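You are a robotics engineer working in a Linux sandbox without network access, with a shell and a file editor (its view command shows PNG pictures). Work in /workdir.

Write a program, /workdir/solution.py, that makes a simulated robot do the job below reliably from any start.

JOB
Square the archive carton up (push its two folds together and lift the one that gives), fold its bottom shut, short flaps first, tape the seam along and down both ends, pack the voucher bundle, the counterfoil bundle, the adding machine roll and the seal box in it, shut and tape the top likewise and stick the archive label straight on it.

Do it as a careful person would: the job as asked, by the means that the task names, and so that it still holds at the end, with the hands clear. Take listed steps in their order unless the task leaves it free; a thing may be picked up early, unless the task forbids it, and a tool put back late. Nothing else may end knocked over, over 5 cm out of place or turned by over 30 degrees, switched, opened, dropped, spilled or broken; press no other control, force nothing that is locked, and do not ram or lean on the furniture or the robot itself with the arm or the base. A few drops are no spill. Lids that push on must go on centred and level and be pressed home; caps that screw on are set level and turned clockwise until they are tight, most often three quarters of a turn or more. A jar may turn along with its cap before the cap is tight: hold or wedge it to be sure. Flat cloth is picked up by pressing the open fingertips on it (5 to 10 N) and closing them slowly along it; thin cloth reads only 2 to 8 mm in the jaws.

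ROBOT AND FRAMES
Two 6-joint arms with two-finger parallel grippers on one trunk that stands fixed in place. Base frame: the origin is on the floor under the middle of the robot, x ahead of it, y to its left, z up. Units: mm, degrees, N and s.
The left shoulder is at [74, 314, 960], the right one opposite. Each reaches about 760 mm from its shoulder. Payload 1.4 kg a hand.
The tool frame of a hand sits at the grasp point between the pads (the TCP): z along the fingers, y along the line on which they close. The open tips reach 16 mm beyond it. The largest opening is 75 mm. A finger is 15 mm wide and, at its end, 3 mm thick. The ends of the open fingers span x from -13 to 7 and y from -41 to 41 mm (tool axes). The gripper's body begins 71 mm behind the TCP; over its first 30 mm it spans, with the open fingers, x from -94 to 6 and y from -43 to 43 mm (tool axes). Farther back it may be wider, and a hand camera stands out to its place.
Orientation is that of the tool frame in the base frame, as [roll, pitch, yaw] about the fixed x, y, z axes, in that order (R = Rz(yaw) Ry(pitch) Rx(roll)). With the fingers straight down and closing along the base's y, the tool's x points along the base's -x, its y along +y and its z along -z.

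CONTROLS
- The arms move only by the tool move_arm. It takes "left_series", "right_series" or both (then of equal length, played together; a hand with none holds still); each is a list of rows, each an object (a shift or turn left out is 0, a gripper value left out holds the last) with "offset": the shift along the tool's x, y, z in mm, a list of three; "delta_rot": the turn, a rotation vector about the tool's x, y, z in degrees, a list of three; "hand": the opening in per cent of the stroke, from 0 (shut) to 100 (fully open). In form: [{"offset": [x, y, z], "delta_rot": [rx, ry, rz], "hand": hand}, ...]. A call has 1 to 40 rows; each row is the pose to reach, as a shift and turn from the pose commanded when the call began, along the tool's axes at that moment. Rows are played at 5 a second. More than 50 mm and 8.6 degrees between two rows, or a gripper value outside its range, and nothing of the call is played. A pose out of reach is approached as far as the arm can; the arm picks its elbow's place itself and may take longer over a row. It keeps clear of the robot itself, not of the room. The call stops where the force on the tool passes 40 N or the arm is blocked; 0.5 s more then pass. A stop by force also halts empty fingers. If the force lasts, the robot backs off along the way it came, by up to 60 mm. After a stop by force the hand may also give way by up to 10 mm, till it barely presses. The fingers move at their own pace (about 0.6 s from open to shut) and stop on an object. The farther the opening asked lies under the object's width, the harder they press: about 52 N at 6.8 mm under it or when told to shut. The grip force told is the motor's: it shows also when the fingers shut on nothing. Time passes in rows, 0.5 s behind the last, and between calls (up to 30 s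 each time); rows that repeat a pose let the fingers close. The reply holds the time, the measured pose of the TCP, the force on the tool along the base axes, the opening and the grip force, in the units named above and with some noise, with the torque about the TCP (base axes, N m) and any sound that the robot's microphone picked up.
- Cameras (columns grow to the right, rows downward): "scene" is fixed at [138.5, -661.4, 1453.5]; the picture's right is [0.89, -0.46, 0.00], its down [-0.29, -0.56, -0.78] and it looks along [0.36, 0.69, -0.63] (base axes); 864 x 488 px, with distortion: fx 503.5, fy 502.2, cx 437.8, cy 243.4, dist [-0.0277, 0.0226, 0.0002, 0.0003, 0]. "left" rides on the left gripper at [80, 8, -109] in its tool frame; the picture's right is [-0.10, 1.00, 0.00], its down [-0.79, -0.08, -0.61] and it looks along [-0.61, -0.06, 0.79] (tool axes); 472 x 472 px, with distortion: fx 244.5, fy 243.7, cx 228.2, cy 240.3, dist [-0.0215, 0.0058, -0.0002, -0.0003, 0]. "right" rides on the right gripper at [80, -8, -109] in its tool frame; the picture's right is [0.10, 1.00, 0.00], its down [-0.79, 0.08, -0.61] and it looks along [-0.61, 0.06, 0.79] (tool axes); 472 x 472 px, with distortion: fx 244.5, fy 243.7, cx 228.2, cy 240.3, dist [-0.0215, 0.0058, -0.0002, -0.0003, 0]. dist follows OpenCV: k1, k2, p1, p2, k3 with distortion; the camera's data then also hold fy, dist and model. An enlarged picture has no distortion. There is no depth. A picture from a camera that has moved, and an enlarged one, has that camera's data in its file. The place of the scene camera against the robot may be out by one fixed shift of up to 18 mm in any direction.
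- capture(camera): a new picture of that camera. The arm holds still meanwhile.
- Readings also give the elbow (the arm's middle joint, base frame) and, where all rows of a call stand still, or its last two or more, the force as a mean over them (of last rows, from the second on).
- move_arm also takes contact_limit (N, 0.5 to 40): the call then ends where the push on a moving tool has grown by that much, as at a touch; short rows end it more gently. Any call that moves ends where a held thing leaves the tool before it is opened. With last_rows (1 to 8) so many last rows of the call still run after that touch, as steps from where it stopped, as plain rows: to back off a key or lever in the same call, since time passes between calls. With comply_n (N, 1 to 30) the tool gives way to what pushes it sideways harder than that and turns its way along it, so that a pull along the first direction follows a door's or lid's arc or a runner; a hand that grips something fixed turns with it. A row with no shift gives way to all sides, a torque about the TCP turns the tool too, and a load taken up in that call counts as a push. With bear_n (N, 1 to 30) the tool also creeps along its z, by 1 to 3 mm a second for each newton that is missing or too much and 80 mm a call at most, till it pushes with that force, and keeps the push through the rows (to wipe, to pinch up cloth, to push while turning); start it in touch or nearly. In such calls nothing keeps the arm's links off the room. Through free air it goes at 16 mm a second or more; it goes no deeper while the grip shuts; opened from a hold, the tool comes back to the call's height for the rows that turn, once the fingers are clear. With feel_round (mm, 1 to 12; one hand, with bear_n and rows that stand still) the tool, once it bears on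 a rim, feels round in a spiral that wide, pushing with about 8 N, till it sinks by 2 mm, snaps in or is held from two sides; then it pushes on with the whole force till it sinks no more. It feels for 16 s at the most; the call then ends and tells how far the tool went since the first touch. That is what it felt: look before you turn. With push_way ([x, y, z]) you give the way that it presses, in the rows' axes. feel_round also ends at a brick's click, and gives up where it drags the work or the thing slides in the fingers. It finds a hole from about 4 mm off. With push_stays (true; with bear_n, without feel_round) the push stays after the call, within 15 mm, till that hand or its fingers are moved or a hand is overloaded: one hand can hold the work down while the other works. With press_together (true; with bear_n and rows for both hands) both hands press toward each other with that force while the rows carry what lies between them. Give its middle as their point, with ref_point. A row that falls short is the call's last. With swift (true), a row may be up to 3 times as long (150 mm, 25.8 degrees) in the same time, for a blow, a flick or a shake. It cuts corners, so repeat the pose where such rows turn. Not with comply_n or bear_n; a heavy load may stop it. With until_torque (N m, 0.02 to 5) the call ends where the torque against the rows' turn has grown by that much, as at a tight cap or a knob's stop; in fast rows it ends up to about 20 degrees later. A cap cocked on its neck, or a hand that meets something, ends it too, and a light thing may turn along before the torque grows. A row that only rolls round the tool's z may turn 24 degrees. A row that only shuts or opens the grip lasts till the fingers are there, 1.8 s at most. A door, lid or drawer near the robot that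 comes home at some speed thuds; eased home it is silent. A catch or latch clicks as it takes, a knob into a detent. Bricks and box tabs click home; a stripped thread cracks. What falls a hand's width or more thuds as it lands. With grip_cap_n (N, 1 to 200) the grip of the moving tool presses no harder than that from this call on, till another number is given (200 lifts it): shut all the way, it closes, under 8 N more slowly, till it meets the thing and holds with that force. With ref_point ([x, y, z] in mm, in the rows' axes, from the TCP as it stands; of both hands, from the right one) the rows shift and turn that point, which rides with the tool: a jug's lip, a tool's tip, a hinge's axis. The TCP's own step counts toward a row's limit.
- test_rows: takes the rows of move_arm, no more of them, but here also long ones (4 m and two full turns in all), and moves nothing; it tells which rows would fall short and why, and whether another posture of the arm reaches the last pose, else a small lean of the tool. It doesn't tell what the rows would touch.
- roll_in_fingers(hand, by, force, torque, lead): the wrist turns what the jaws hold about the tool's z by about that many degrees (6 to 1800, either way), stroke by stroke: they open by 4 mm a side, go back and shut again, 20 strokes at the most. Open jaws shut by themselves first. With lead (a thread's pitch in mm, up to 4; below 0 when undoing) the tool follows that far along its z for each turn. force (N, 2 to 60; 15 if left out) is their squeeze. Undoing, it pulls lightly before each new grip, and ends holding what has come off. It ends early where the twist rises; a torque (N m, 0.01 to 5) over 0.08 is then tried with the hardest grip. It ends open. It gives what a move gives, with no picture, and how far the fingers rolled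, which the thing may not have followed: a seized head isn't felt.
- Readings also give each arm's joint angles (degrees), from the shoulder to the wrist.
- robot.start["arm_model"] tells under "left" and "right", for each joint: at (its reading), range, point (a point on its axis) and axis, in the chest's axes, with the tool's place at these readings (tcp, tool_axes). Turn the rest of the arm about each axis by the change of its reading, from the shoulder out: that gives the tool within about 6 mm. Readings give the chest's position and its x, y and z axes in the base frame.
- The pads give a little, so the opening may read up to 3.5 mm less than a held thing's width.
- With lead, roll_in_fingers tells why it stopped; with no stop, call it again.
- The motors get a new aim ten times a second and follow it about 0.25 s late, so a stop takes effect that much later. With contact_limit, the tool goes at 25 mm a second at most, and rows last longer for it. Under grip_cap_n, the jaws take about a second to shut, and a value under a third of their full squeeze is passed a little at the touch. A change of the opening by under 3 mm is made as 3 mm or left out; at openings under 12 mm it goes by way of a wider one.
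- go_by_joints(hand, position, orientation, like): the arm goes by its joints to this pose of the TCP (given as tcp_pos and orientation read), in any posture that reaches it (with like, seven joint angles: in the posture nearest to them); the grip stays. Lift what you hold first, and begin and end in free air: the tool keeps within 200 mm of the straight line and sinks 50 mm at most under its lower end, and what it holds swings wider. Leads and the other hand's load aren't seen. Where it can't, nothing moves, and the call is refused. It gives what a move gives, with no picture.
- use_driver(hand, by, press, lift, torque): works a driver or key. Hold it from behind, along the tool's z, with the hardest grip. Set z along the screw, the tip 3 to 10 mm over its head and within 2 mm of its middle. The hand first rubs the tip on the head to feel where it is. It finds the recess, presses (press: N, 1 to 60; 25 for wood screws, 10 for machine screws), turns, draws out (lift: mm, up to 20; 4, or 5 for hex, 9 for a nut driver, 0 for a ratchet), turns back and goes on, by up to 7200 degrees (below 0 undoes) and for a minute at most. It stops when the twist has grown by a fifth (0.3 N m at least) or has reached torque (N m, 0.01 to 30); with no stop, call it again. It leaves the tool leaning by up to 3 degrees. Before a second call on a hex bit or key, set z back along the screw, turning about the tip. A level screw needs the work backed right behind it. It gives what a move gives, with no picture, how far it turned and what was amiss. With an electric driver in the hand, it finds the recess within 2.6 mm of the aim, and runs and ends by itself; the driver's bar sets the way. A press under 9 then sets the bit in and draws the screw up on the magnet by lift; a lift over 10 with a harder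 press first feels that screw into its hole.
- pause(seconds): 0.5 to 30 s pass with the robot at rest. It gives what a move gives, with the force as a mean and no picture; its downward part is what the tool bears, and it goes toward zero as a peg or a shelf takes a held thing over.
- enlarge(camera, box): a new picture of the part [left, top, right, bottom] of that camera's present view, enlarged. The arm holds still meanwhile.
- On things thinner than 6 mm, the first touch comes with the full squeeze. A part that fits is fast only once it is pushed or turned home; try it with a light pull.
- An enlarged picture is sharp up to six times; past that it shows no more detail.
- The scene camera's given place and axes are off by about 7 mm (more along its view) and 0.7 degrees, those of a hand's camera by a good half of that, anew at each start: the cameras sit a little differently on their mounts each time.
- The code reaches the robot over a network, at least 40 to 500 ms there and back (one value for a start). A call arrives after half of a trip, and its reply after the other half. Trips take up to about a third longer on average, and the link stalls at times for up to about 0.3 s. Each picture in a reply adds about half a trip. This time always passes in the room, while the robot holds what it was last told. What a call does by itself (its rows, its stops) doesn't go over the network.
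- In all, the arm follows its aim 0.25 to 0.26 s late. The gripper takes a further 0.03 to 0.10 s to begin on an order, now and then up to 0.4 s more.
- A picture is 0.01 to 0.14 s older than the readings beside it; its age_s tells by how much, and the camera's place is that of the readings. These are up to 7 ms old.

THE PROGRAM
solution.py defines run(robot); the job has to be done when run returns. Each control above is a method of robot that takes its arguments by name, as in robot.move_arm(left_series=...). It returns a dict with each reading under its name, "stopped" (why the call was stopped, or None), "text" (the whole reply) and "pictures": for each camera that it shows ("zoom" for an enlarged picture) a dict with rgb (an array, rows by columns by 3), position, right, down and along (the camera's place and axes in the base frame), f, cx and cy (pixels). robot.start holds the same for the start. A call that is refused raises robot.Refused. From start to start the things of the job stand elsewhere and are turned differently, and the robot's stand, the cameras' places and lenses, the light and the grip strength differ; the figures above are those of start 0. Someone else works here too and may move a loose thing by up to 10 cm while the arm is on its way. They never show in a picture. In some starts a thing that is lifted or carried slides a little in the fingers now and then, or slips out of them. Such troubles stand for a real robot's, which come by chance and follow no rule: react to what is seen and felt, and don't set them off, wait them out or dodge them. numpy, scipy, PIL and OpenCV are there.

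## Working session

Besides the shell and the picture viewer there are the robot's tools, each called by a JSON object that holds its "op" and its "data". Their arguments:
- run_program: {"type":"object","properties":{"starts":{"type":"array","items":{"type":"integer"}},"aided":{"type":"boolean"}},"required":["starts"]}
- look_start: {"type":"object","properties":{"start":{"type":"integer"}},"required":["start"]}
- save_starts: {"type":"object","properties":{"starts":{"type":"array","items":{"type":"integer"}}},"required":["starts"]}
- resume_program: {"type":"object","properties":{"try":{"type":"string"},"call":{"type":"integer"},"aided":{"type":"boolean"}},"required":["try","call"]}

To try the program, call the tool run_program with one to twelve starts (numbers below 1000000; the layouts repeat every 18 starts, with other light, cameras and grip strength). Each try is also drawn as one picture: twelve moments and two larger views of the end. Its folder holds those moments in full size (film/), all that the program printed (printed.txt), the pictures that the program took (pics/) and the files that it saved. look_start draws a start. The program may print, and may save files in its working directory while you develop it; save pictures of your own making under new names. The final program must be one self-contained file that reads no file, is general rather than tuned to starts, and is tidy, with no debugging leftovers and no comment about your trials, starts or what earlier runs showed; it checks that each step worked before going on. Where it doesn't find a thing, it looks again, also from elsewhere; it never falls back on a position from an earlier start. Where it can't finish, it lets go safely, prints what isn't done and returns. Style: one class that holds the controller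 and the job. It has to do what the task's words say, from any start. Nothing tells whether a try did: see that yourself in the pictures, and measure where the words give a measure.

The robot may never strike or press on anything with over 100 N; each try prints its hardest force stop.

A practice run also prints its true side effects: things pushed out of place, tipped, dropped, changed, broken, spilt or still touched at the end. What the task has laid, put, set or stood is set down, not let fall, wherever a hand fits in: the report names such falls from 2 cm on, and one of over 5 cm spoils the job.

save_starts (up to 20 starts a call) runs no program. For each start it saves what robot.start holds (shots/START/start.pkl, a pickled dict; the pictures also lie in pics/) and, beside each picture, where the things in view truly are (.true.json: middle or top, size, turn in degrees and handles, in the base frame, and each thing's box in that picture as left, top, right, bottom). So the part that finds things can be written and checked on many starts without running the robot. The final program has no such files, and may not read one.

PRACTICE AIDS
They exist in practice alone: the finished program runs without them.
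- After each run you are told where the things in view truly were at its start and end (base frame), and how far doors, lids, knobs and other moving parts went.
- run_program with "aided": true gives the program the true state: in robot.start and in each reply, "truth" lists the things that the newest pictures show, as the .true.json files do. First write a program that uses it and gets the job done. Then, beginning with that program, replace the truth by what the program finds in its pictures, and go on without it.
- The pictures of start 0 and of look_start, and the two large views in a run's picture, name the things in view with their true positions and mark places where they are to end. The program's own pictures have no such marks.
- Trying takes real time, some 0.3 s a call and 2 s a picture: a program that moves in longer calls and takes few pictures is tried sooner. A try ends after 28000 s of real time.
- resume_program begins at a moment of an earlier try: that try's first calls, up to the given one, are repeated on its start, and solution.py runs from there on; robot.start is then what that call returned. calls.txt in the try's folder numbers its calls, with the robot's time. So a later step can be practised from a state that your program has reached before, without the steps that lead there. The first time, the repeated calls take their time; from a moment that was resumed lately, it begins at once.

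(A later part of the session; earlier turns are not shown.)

View /workdir/runs/094_start112/film.png

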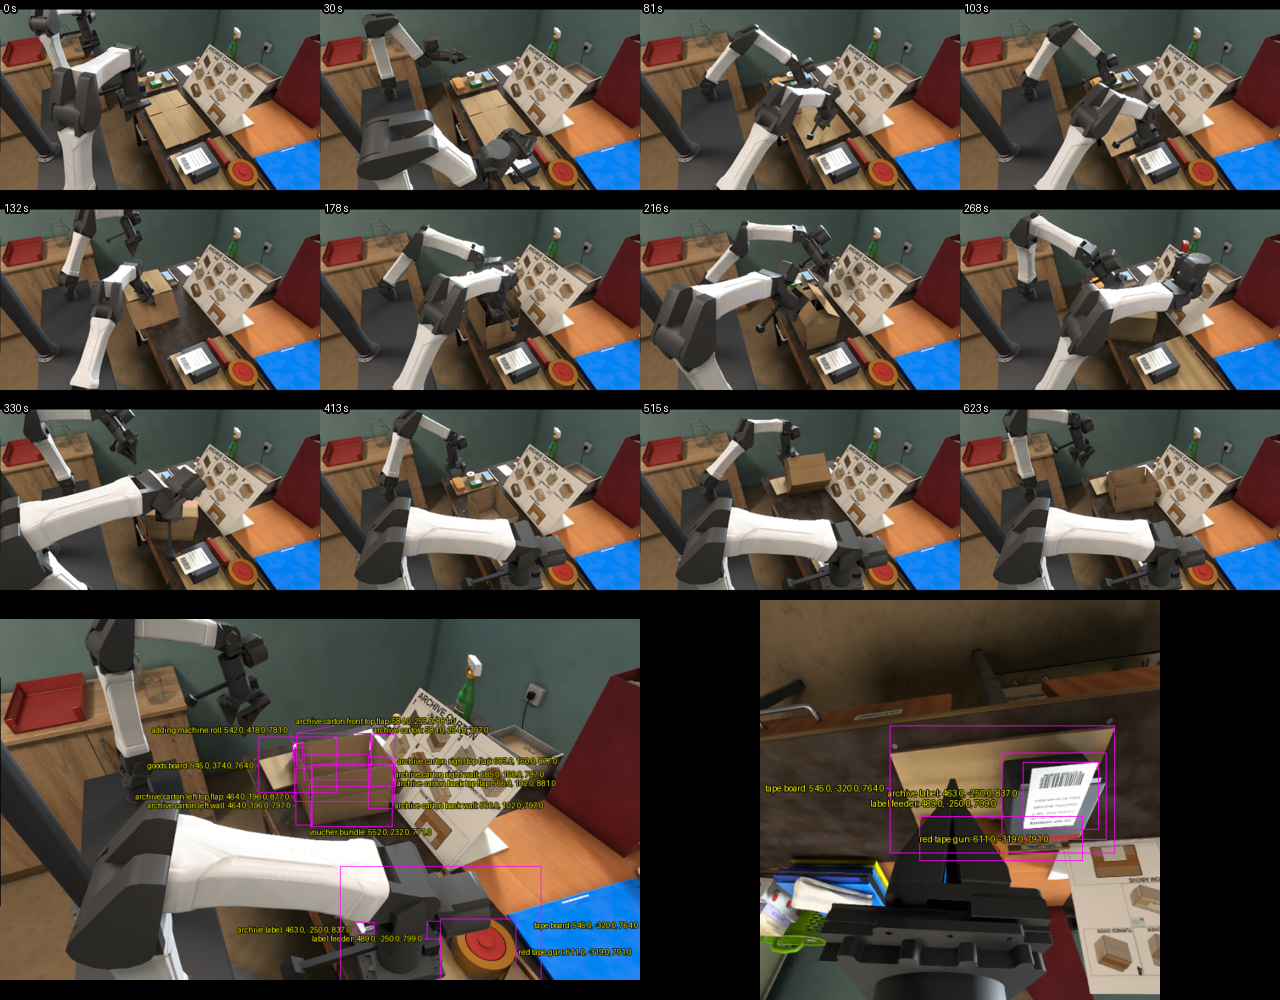

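```bash
cd /workdir; ls runs/094_start112/pics | tail -90 | tr '\n' ' '; cat runs/094_start112/pics/$(ls runs/094_start112/pics | grep json | tail -1) | head -c 1200; cat dev/sheet.py; cat dev/off.py
```

```text
262_zoom.json 262_zoom.png 271_left.json 271_left.png 272_zoom.json 272_zoom.png 282_left.json 282_left.png 283_zoom.json 283_zoom.png 292_right.json 292_right.png 293_zoom.json 293_zoom.png 301_right.json 301_right.png 302_zoom.json 302_zoom.png 313_left.json 313_left.png 314_zoom.json 314_zoom.png 316_left.json 316_left.png 317_zoom.json 317_zoom.png 327_right.json 327_right.png 328_zoom.json 328_zoom.png 331_right.json 331_right.png 332_zoom.json 332_zoom.png 334_right.json 334_right.png 335_zoom.json 335_zoom.png 337_right.json 337_right.png 338_zoom.json 338_zoom.png 342_right.json 342_right.png 343_zoom.json 343_zoom.png 345_right.json 345_right.png 346_zoom.json 346_zoom.png 348_right.json 348_right.png 349_zoom.json 349_zoom.png 351_right.json 351_right.png 352_zoom.json 352_zoom.png 357_right.json 357_right.png 358_zoom.json 358_zoom.png 360_right.json 360_right.png 361_zoom.json 361_zoom.png 363_right.json 363_right.png 364_zoom.json 364_zoom.png 366_right.json 366_right.png 367_zoom.json 367_zoom.png 371_right.json 371_right.png 372_zoom.json 372_zoom.png 374_right.json 374_right.png 375_zoom.json 375_zoom.png 377_right.json 377_right.png 378_zoom.json 378_zoom.png 380_right.json 380_right.png 381_zoom.json 381_zoom.png {"position": [210.8, -543.1, 1499.2], "right": [0.9127, -0.4087, 0.0], "down": [-0.2737, -0.6111, -0.7427], "along": [0.3036, 0.6778, -0.6696], "f": 781.8, "cx": 399.3, "cy": 177.3, "age_s": 0.053}import sys,glob,os
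from PIL import Image, ImageDraw
def sheet(files,out,cols=4,w=400):
    ims=[Image.open(f).convert('RGB') for f in files]
    ims=[im.resize((w,int(im.height*w/im.width)),Image.LANCZOS) for im in ims]
    rows=[ims[i:i+cols] for i in range(0,len(ims),cols)]
    H=sum(max(i.height for i in r) for r in rows); W=Image.new('RGB',(cols*w,H)); y=0;k=0
    for r in rows:
        for j,im in enumerate(r):
            d=ImageDraw.Draw(im); t=os.path.basename(files[k])[:-4]; d.rectangle([0,0,6*len(t)+4,12],fill='black'); d.text((2,0),t,fill='yellow'); W.paste(im,(j*w,y)); k+=1
        y+=max(i.height for i in r)
    W.save(out)
if __name__=='__main__':
    cols,w=int(sys.argv[1]),int(sys.argv[2]); sheet(sys.argv[3:],'/workdir/sheet.png',cols,w)
"""offline helpers"""
import sys,glob; sys.path.insert(0,'/workdir/dev')
from wrap import *
SURV={int(f.split('start')[1]):f for f in glob.glob('/workdir/runs/07[34]_start*')}
class NoRobot:
    start=None
def load(run):
    if isinstance(run,int): run=SURV[run]
    elif not run.startswith('/'): run='/workdir/runs/'+run
    c=CartonJob.__new__(CartonJob); h=pickle.load(open(run+'/state.pkl','rb')); c.__dict__.update(h[max(h)]); c.hist=h
    return c,pickle.load(open(run+'/shots.pkl','rb'))
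def show(ims,cols=2,out='/workdir/sheet.png',w=None):
    if w: ims=[cv2.resize(i,(w,int(i.shape[0]*w/i.shape[1])),interpolation=cv2.INTER_AREA) for i in ims]
    ims=[np.dstack([i]*3) if i.ndim==2 else i for i in ims]
    H=max(i.shape[0] for i in ims); W=max(i.shape[1] for i in ims)
    ims=[np.pad(i,((0,H-i.shape[0]),(0,W-i.shape[1]),(0,0))) for i in ims]
    while len(ims)%cols: ims.append(ims[0]*0)
    cv2.imwrite(out,np.vstack([np.hstack(ims[i:i+cols]) for i in range(0,len(ims),cols)])[:,:,::-1].astype(np.uint8))
def draw(shot,pts,k=1,col=(255,0,255),im=None,gamma=.7):
    if im is None: im=cv2.resize((255*(shot.rgb/255.)**gamma).astype(np.uint8),None,fx=k,fy=k,interpolation=cv2.INTER_CUBIC)
    for u in project(shot,np.reshape(pts,(-1,3))):
        if abs(u).max()<2000: cv2.circle(im,(int(round(u[0]*k+(k-1)/2)),int(round(u[1]*k+(k-1)/2))),1,col,-1)
    return im
def pics(run,pick,k=1,cols=3,w=472,shape=None,p=None):
    c,shots=load(run); S=[s for s in shots if pick(s)]
    ims=[]
    for s in S:
        pts=np.zeros((0,3))
        if shape is not None: pts=apply(p,samples(shape,apply(inverse(p),s.pose[:3,3]),6)[0][:,:3])
        im=draw(s,pts,k); cv2.putText(im,f'{s.camera} {s.n}',(5,20),0,.6,(255,255,0),1); ims.append(im)
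    show(ims,cols,w=w); return c,S
```

```bash
cd /workdir; P=runs/094_start112/pics; ls $P | grep png | sed -n '58,76p' | tr '\n' ' '; python dev/sheet.py 4 400 $P/261_left.png $P/271_left.png $P/282_left.png $P/292_right.png $P/293_zoom.png $P/301_right.png $P/302_zoom.png $P/313_left.png $P/314_zoom.png $P/316_left.png $P/317_zoom.png runs/094_start112/film/10_515s.png
```

```text
246_left.png 247_right.png 248_zoom.png 250_left.png 251_zoom.png 261_right.png 262_zoom.png 271_left.png 272_zoom.png 282_left.png 283_zoom.png 292_right.png 293_zoom.png 301_right.png 302_zoom.png 313_left.png 314_zoom.png 316_left.png 317_zoom.png Traceback (most recent call last):
  File "/workdir/dev/sheet.py", line 14, in <module>
    cols,w=int(sys.argv[1]),int(sys.argv[2]); sheet(sys.argv[3:],'/workdir/sheet.png',cols,w)
                                              ~~~~~^^^^^^^^^^^^^^^^^^^^^^^^^^^^^^^^^^^^^^^^^^
  File "/workdir/dev/sheet.py", line 4, in sheet
    ims=[Image.open(f).convert('RGB') for f in files]
         ~~~~~~~~~~^^^
    fp = builtins.open(filename, "rb")
FileNotFoundError: [Errno 2] No such file or directory: 'runs/094_start112/pics/261_left.png'
```

View /workdir/sheet.png

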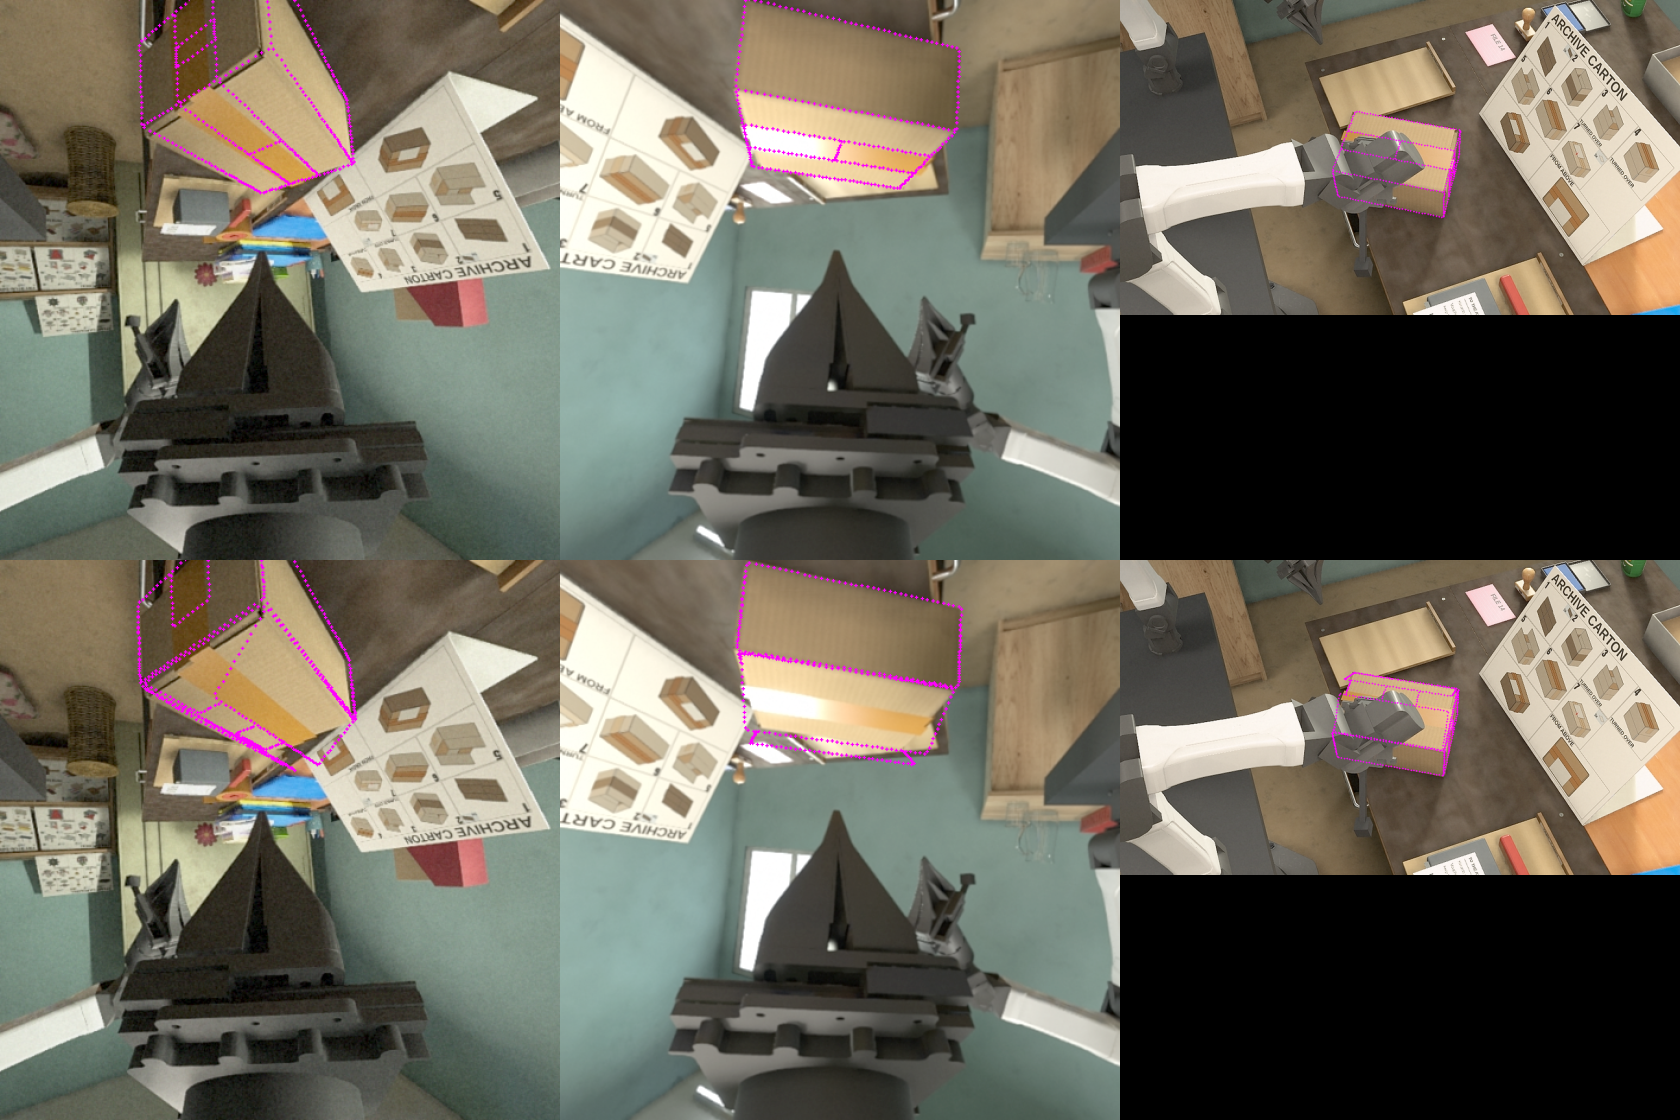

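```bash
cd /workdir; P=runs/094_start112/pics; python dev/sheet.py 4 400 $P/250_left.png $P/261_right.png $P/271_left.png $P/282_left.png $P/283_zoom.png $P/292_right.png $P/293_zoom.png $P/301_right.png $P/302_zoom.png $P/313_left.png $P/314_zoom.png runs/094_start112/film/10_515s.png
```

```text
(no output)
```

View /workdir/sheet.png

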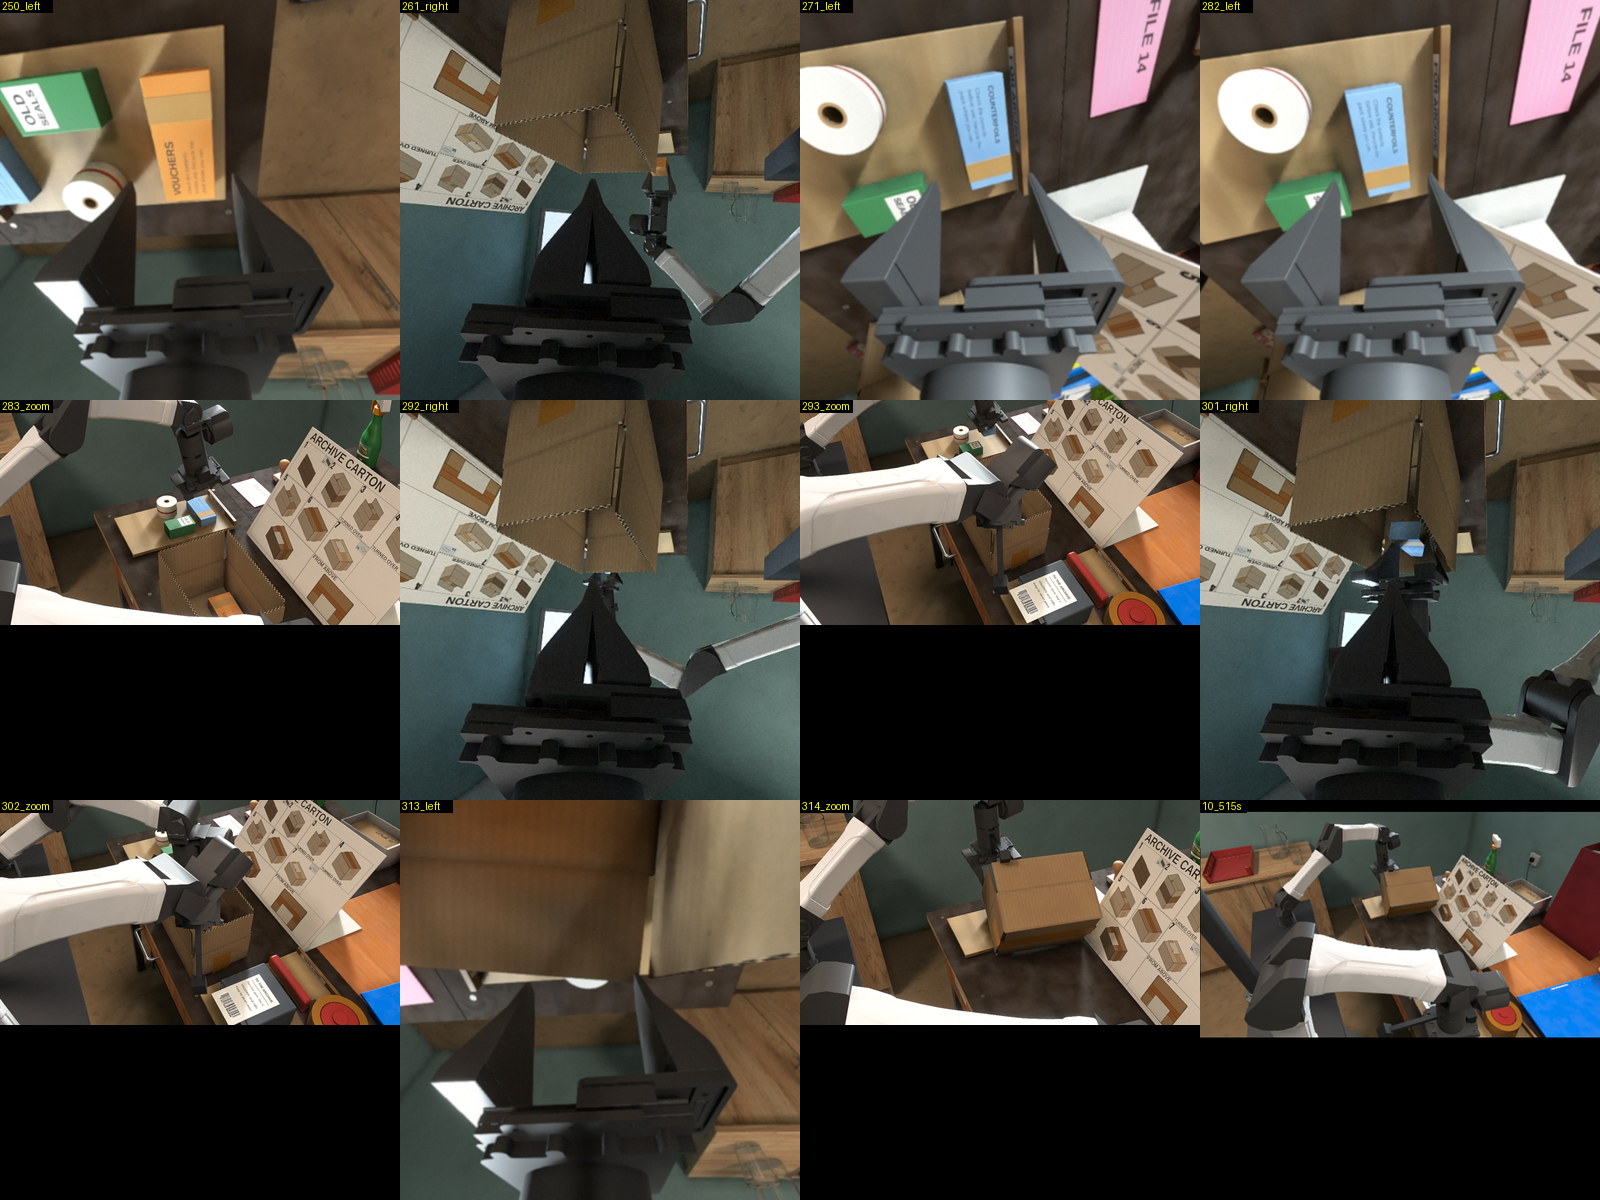

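```bash
cd /workdir; P=runs/094_start110/pics; ls $P | grep png | sed -n '56,200p' | sed 's/.png//' | tr '\n' ' '; echo; awk '{printf "%s:%s:%s ", $1,$2,substr($4,1,1)} NR%20==0{print ""}' runs/094_start110/calls.txt | sed -n '11,22p'
```

```text
245_right 246_zoom 255_left 256_right 257_zoom 267_left 268_right 269_zoom 271_left 272_zoom 281_right 283_zoom 291_left 292_zoom 302_right 303_zoom 313_left 314_zoom 323_right 324_zoom 333_left 334_zoom 336_left 337_zoom 345_left 346_zoom 355_left 356_zoom 364_left 365_zoom 375_right 376_zoom 384_left 385_right 386_zoom 420_left 421_right 422_zoom 438_left 439_right 440_zoom 456_left 457_right 458_zoom 475_left 476_right 477_zoom 
201:446.4:m 202:448.5:m 203:450.1:m 204:454.9:m 205:456.4:m 206:457.9:m 207:460.9:m 208:461.4:c 209:462.0:c 210:462.6:e 211:469.7:m 212:471.1:m 213:472.8:m 214:478.9:m 215:480.5:m 216:481.7:m 217:485.3:m 218:485.7:c 219:486.4:c 220:487.2:e 
221:495.4:m 222:497.1:m 223:498.7:m 224:502.6:m 225:506.6:m 226:508.1:m 227:510.4:m 228:514.1:m 229:514.5:c 230:515.2:c 231:515.9:e 232:523.7:m 233:524.1:c 234:524.9:e 235:527.2:m 236:528.7:m 237:530.0:m 238:531.6:m 239:532.9:m 240:535.5:m 
241:537.3:m 242:541.0:m 243:541.5:c 244:542.1:e 245:547.5:m 246:549.1:m 247:552.1:m 248:553.6:m 249:555.0:m 250:557.4:m 251:565.8:m 252:566.3:c 253:566.9:e 254:569.4:m 255:570.7:m 256:572.0:m 257:573.6:m 258:574.9:m 259:577.3:m 260:579.1:m 
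261:583.0:m 262:583.4:c 263:584.2:e 264:591.8:m 265:597.8:m 266:599.4:m 267:602.2:m 268:604.0:m 269:605.4:m 270:607.8:m 271:611.5:m 272:612.0:c 273:612.6:e 274:614.9:m 275:616.3:m 276:617.9:m 277:619.4:m 278:620.8:m 279:623.6:m 280:625.4:m 
281:629.3:m 282:629.9:c 283:630.6:e 284:636.8:m 285:638.1:m 286:641.0:m 287:642.6:m 288:644.0:m 289:646.1:m 290:650.7:m 291:651.2:c 292:651.9:e 293:654.5:m 294:655.0:c 295:655.8:e 296:658.4:m 297:659.8:m 298:661.1:m 299:662.7:m 300:664.1:m 
301:666.3:m 302:668.3:m 303:668.7:c 304:669.4:e 305:672.0:m 306:673.5:m 307:674.8:m 308:676.4:m 309:677.8:m 310:680.0:m 311:681.8:m 312:682.2:c 313:682.9:e 314:686.0:m 315:687.5:m 316:688.9:m 317:690.6:m 318:692.0:m 319:694.4:m 320:696.1:m 
321:696.7:c 322:697.4:e 323:700.1:m 324:701.5:m 325:702.8:m 326:704.4:m 327:705.8:m 328:708.3:m 329:710.0:m 330:713.5:m 331:714.1:c 332:714.8:e 333:721.0:m 334:722.4:m 335:725.1:m 336:726.5:m 337:727.8:m 338:730.0:m 339:733.5:m 340:733.9:c 
341:734.6:c 342:735.2:e 343:739.8:m 344:741.3:m 345:742.9:m 346:744.5:m 347:746.1:m 348:747.7:m 349:749.4:m 350:751.0:m 351:754.7:m 352:758.0:m 353:759.6:m 354:762.7:m 355:764.3:m 356:765.6:m 357:767.4:m 358:769.2:m 359:770.9:m 360:775.4:m 
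361:777.0:m 362:778.3:m 363:780.1:m 364:782.0:m 365:783.4:m 366:785.4:m 367:787.0:m 368:789.2:m 369:790.7:m 370:792.9:m 371:796.0:m 372:797.3:g 373:798.6:g 374:799.1:c 375:799.8:c 376:800.5:e 377:809.4:m 378:810.9:m 379:812.4:m 380:814.2:m 
381:816.0:m 382:817.4:m 383:819.3:m 384:820.9:m 385:823.1:m 386:824.6:m 387:826.8:m 388:829.8:m 389:831.1:g 390:832.3:g 391:832.7:c 392:833.4:c 393:834.0:e 394:843.9:m 395:845.4:m 396:846.9:m 397:848.7:m 398:850.4:m 399:851.9:m 400:853.2:m 
401:855.0:m 402:856.6:m 403:858.8:m 404:860.5:m 405:862.7:m 406:865.9:m 407:867.2:g 408:868.4:g 409:868.9:c 410:869.7:c 411:870.3:e 412:878.7:m 413:880.4:m 414:881.7:m 415:883.5:m 416:885.3:m 417:886.6:m 418:888.1:m 419:889.9:m 420:891.5:m 
421:893.6:m 422:895.2:m 423:897.4:m 424:900.6:m 425:901.8:g 426:903.0:g 427:903.5:c 428:904.1:c 429:904.7:e 430:914.4:m 
```

View /workdir/runs/094_start110/film.png

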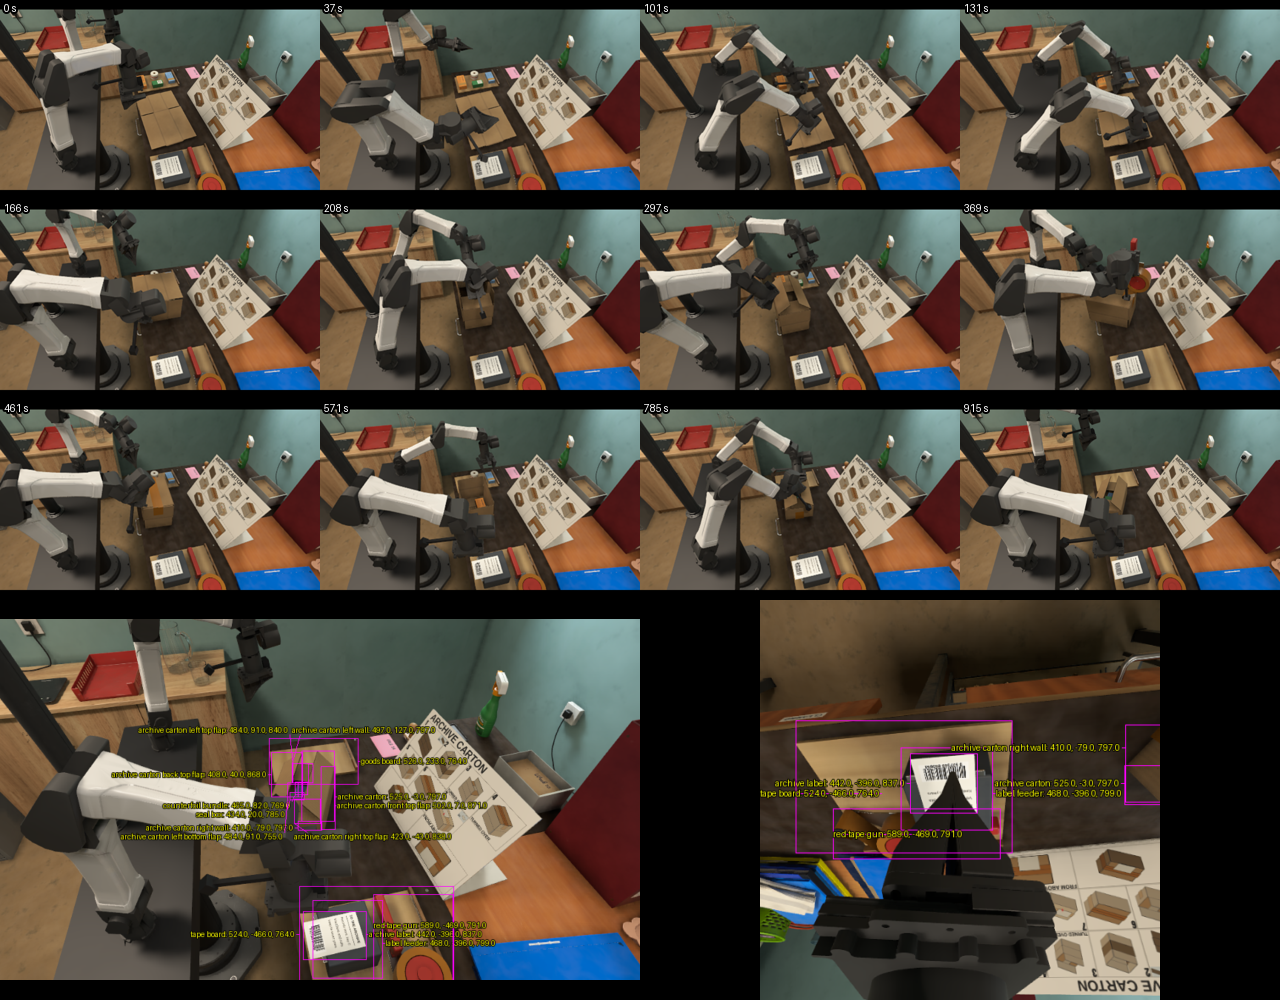

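```bash
cd /workdir; P=runs/094_start110/pics; python dev/sheet.py 4 400 $P/269_zoom.png $P/292_zoom.png $P/314_zoom.png $P/334_zoom.png $P/337_zoom.png $P/346_zoom.png $P/365_zoom.png $P/386_zoom.png $P/422_zoom.png $P/440_zoom.png $P/458_zoom.png $P/477_zoom.png $P/333_left.png $P/336_left.png $P/364_left.png $P/384_left.png  $P/420_left.png $P/421_right.png $P/438_left.png $P/475_left.png
```

```text
(no output)
```

View /workdir/sheet.png

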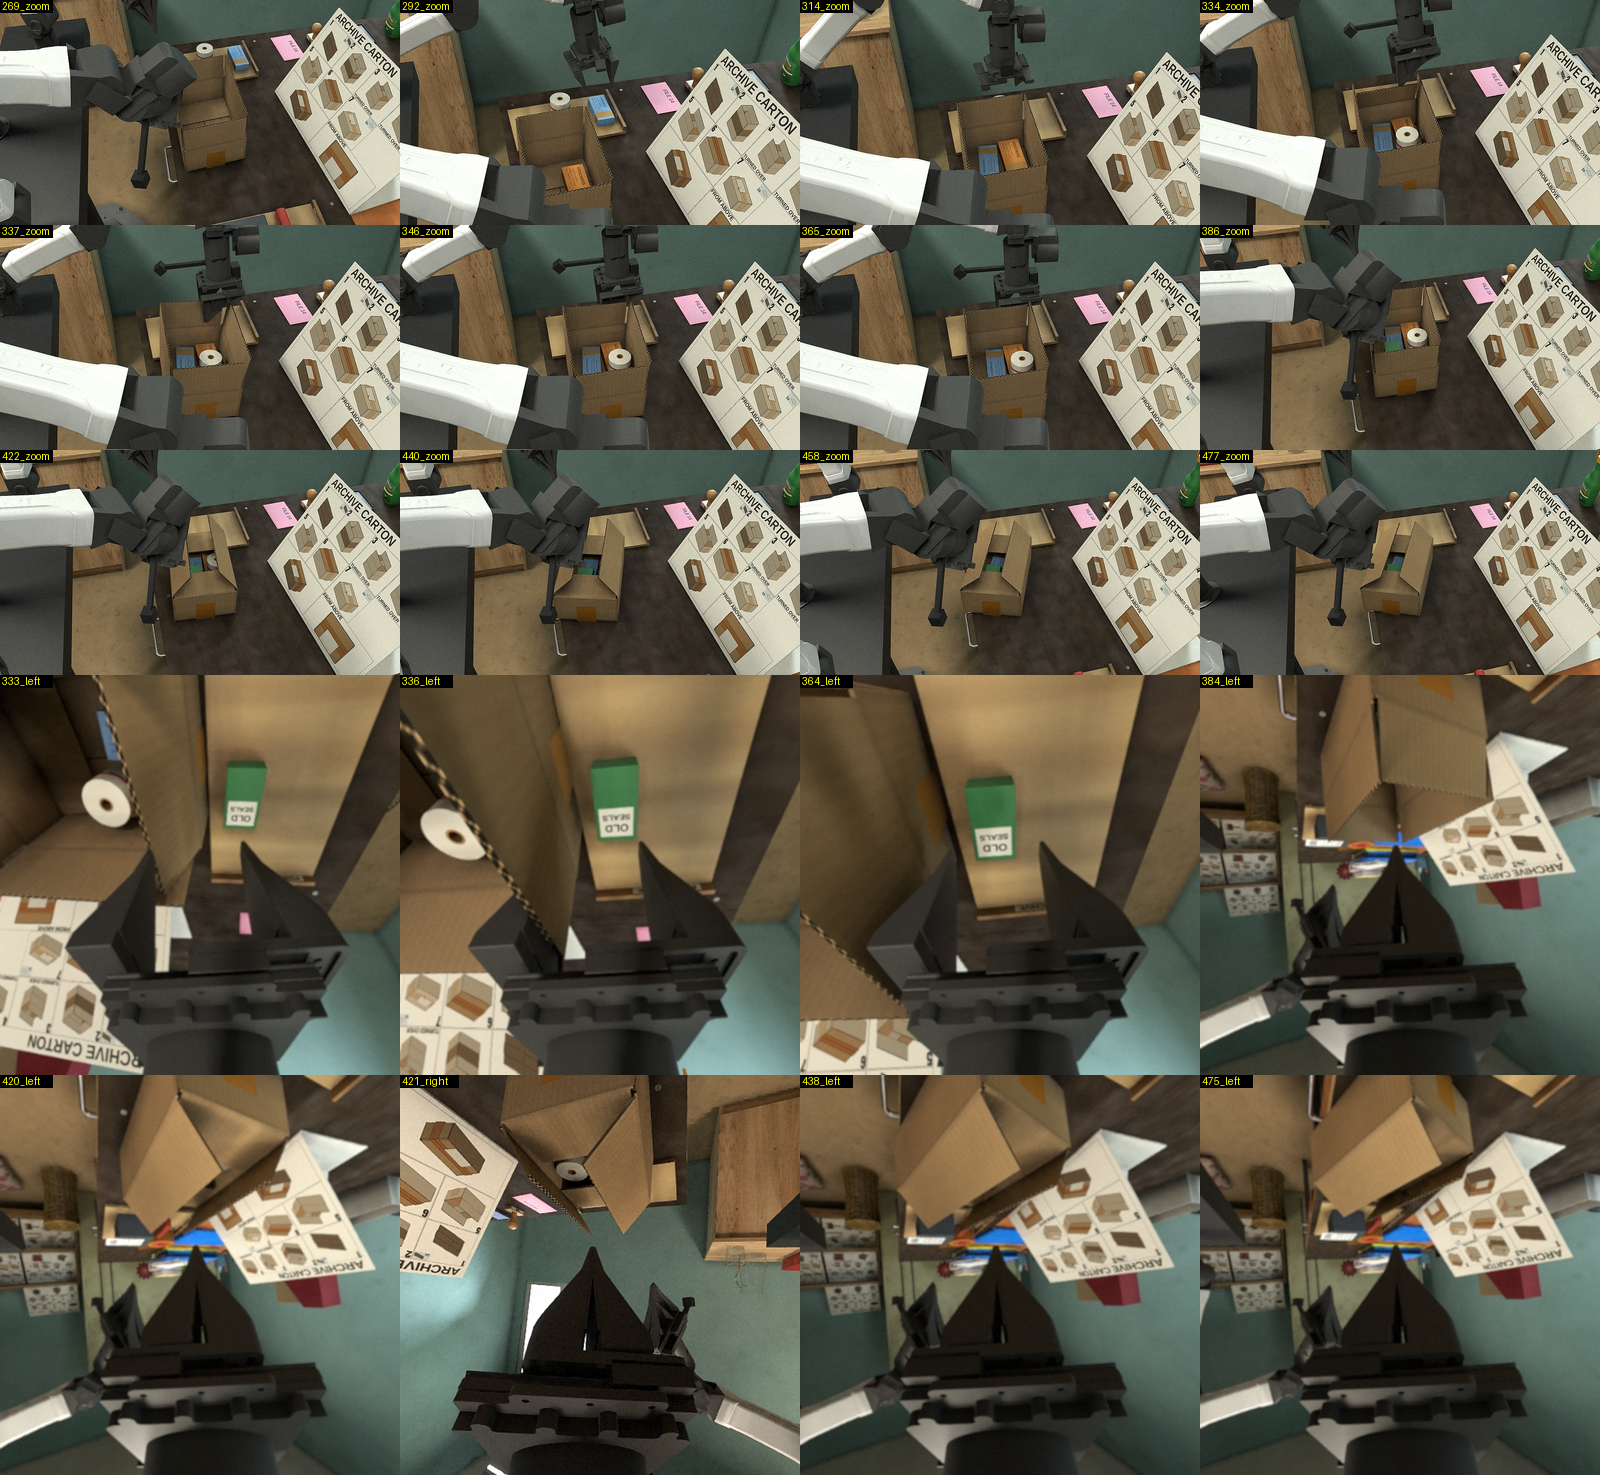

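```bash
cd /workdir; P=runs/094_start132/pics; ls $P | grep png | sed -n '40,200p' | sed 's/.png//' | tr '\n' ' '; echo; awk '{printf "%s:%s:%s ", $1,$2,substr($4,1,1)} NR%20==0{print ""}' runs/094_start132/calls.txt | sed -n '6,22p'; echo; P=runs/094_start123/pics; ls $P | grep png | tail -32 | sed 's/.png//' | tr '\n' ' '; echo;  awk '{printf "%s:%s:%s ", $1,$2,substr($4,1,1)} NR%20==0{print ""}' runs/094_start123/calls.txt | tail -5
```

```text
129_right 130_zoom 140_left 141_right 142_zoom 144_right 145_zoom 153_right 157_right 158_zoom 160_right 161_zoom 170_right 171_zoom 180_right 181_zoom 
101:195.4:m 102:196.5:m 103:200.1:p 104:202.6:m 105:205.4:m 106:205.5:c 107:205.7:c 108:205.9:e 109:213.2:m 110:214.8:m 111:216.1:m 112:219.3:m 113:220.6:m 114:221.8:m 115:224.5:m 116:224.6:c 117:224.8:c 118:225.0:e 119:229.8:m 120:229.9:c 
121:230.1:e 122:232.1:m 123:233.3:m 124:234.3:m 125:235.6:m 126:236.6:m 127:238.1:m 128:238.2:c 129:241.7:m 130:243.7:m 131:244.5:g 132:244.7:c 133:244.9:e 134:247.1:m 135:247.2:c 136:247.4:e 137:249.4:m 138:250.5:m 139:251.5:m 140:252.7:m 
141:253.8:m 142:255.6:m 143:256.9:m 144:257.0:c 145:257.2:e 146:259.2:m 147:260.2:m 148:261.3:m 149:262.5:m 150:264.0:m 151:266.1:m 152:267.3:m 153:267.4:c 154:267.6:e 155:269.6:m 156:270.7:m 157:271.7:m 158:273.0:m 159:274.0:m 160:276.1:m 
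161:279.5:m 162:280.4:g 
400_right 401_zoom 403_right 404_zoom 411_right 417_right 466_left 467_right 468_zoom 477_left 478_right 479_zoom 481_right 482_zoom 489_left 491_left 493_left 496_right 497_zoom 504_left 506_left 508_left 510_right 511_zoom 518_left 520_left 522_left 525_right 526_zoom 533_left 535_left 537_left 
401:764.7:m 402:766.0:m 403:767.4:m 404:768.7:m 405:770.0:m 406:771.3:m 407:773.2:m 408:774.8:m 409:776.3:m 410:779.8:m 411:781.5:m 412:787.1:m 413:789.1:m 414:790.2:m 415:791.5:m 416:792.8:m 417:793.9:m 418:795.1:m 419:798.2:m 420:798.4:c 
421:798.7:c 422:799.1:e 423:806.2:m 424:808.0:m 425:809.3:m 426:813.1:m 427:814.4:m 428:815.7:m 429:818.3:m 430:818.5:c 431:818.8:c 432:819.1:e 433:826.1:m 434:826.4:c 435:826.7:e 436:828.3:m 437:830.2:m 438:832.5:m 439:833.6:m 440:836.6:m 
441:839.9:m 442:840.1:c 443:842.0:m 444:842.2:c 445:844.7:m 446:844.9:c 447:849.1:m 448:849.3:c 449:849.6:e 450:851.3:m 451:853.2:m 452:855.5:m 453:856.6:m 454:859.6:m 455:862.9:m 456:863.1:c 457:865.0:m 458:865.2:c 459:867.8:m 460:868.0:c 
461:872.1:m 462:872.3:c 463:872.6:e 464:874.2:m 465:876.1:m 466:878.5:m 467:879.6:m 468:882.5:m 469:885.9:m 470:886.1:c 471:888.0:m 472:888.2:c 473:890.7:m 474:890.9:c 475:895.3:m 476:895.5:c 477:895.9:e 478:897.5:m 479:899.4:m 480:901.7:m 
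481:902.9:m 482:905.8:m 483:909.1:m 484:909.4:c 485:911.4:m 486:911.6:c 487:914.1:m 488:914.3:c 489:919.2:m 
```

```bash
cd /workdir; P=runs/094_start132/pics; Q=runs/094_start123/pics; python dev/sheet.py 4 400 $P/144_right.png $P/153_right.png $P/157_right.png $P/160_right.png $P/170_right.png $P/180_right.png $P/145_zoom.png $P/181_zoom.png $Q/481_right.png $Q/489_left.png $Q/496_right.png $Q/504_left.png $Q/482_zoom.png $Q/497_zoom.png $Q/510_right.png $Q/525_right.png
```

```text
(no output)
```

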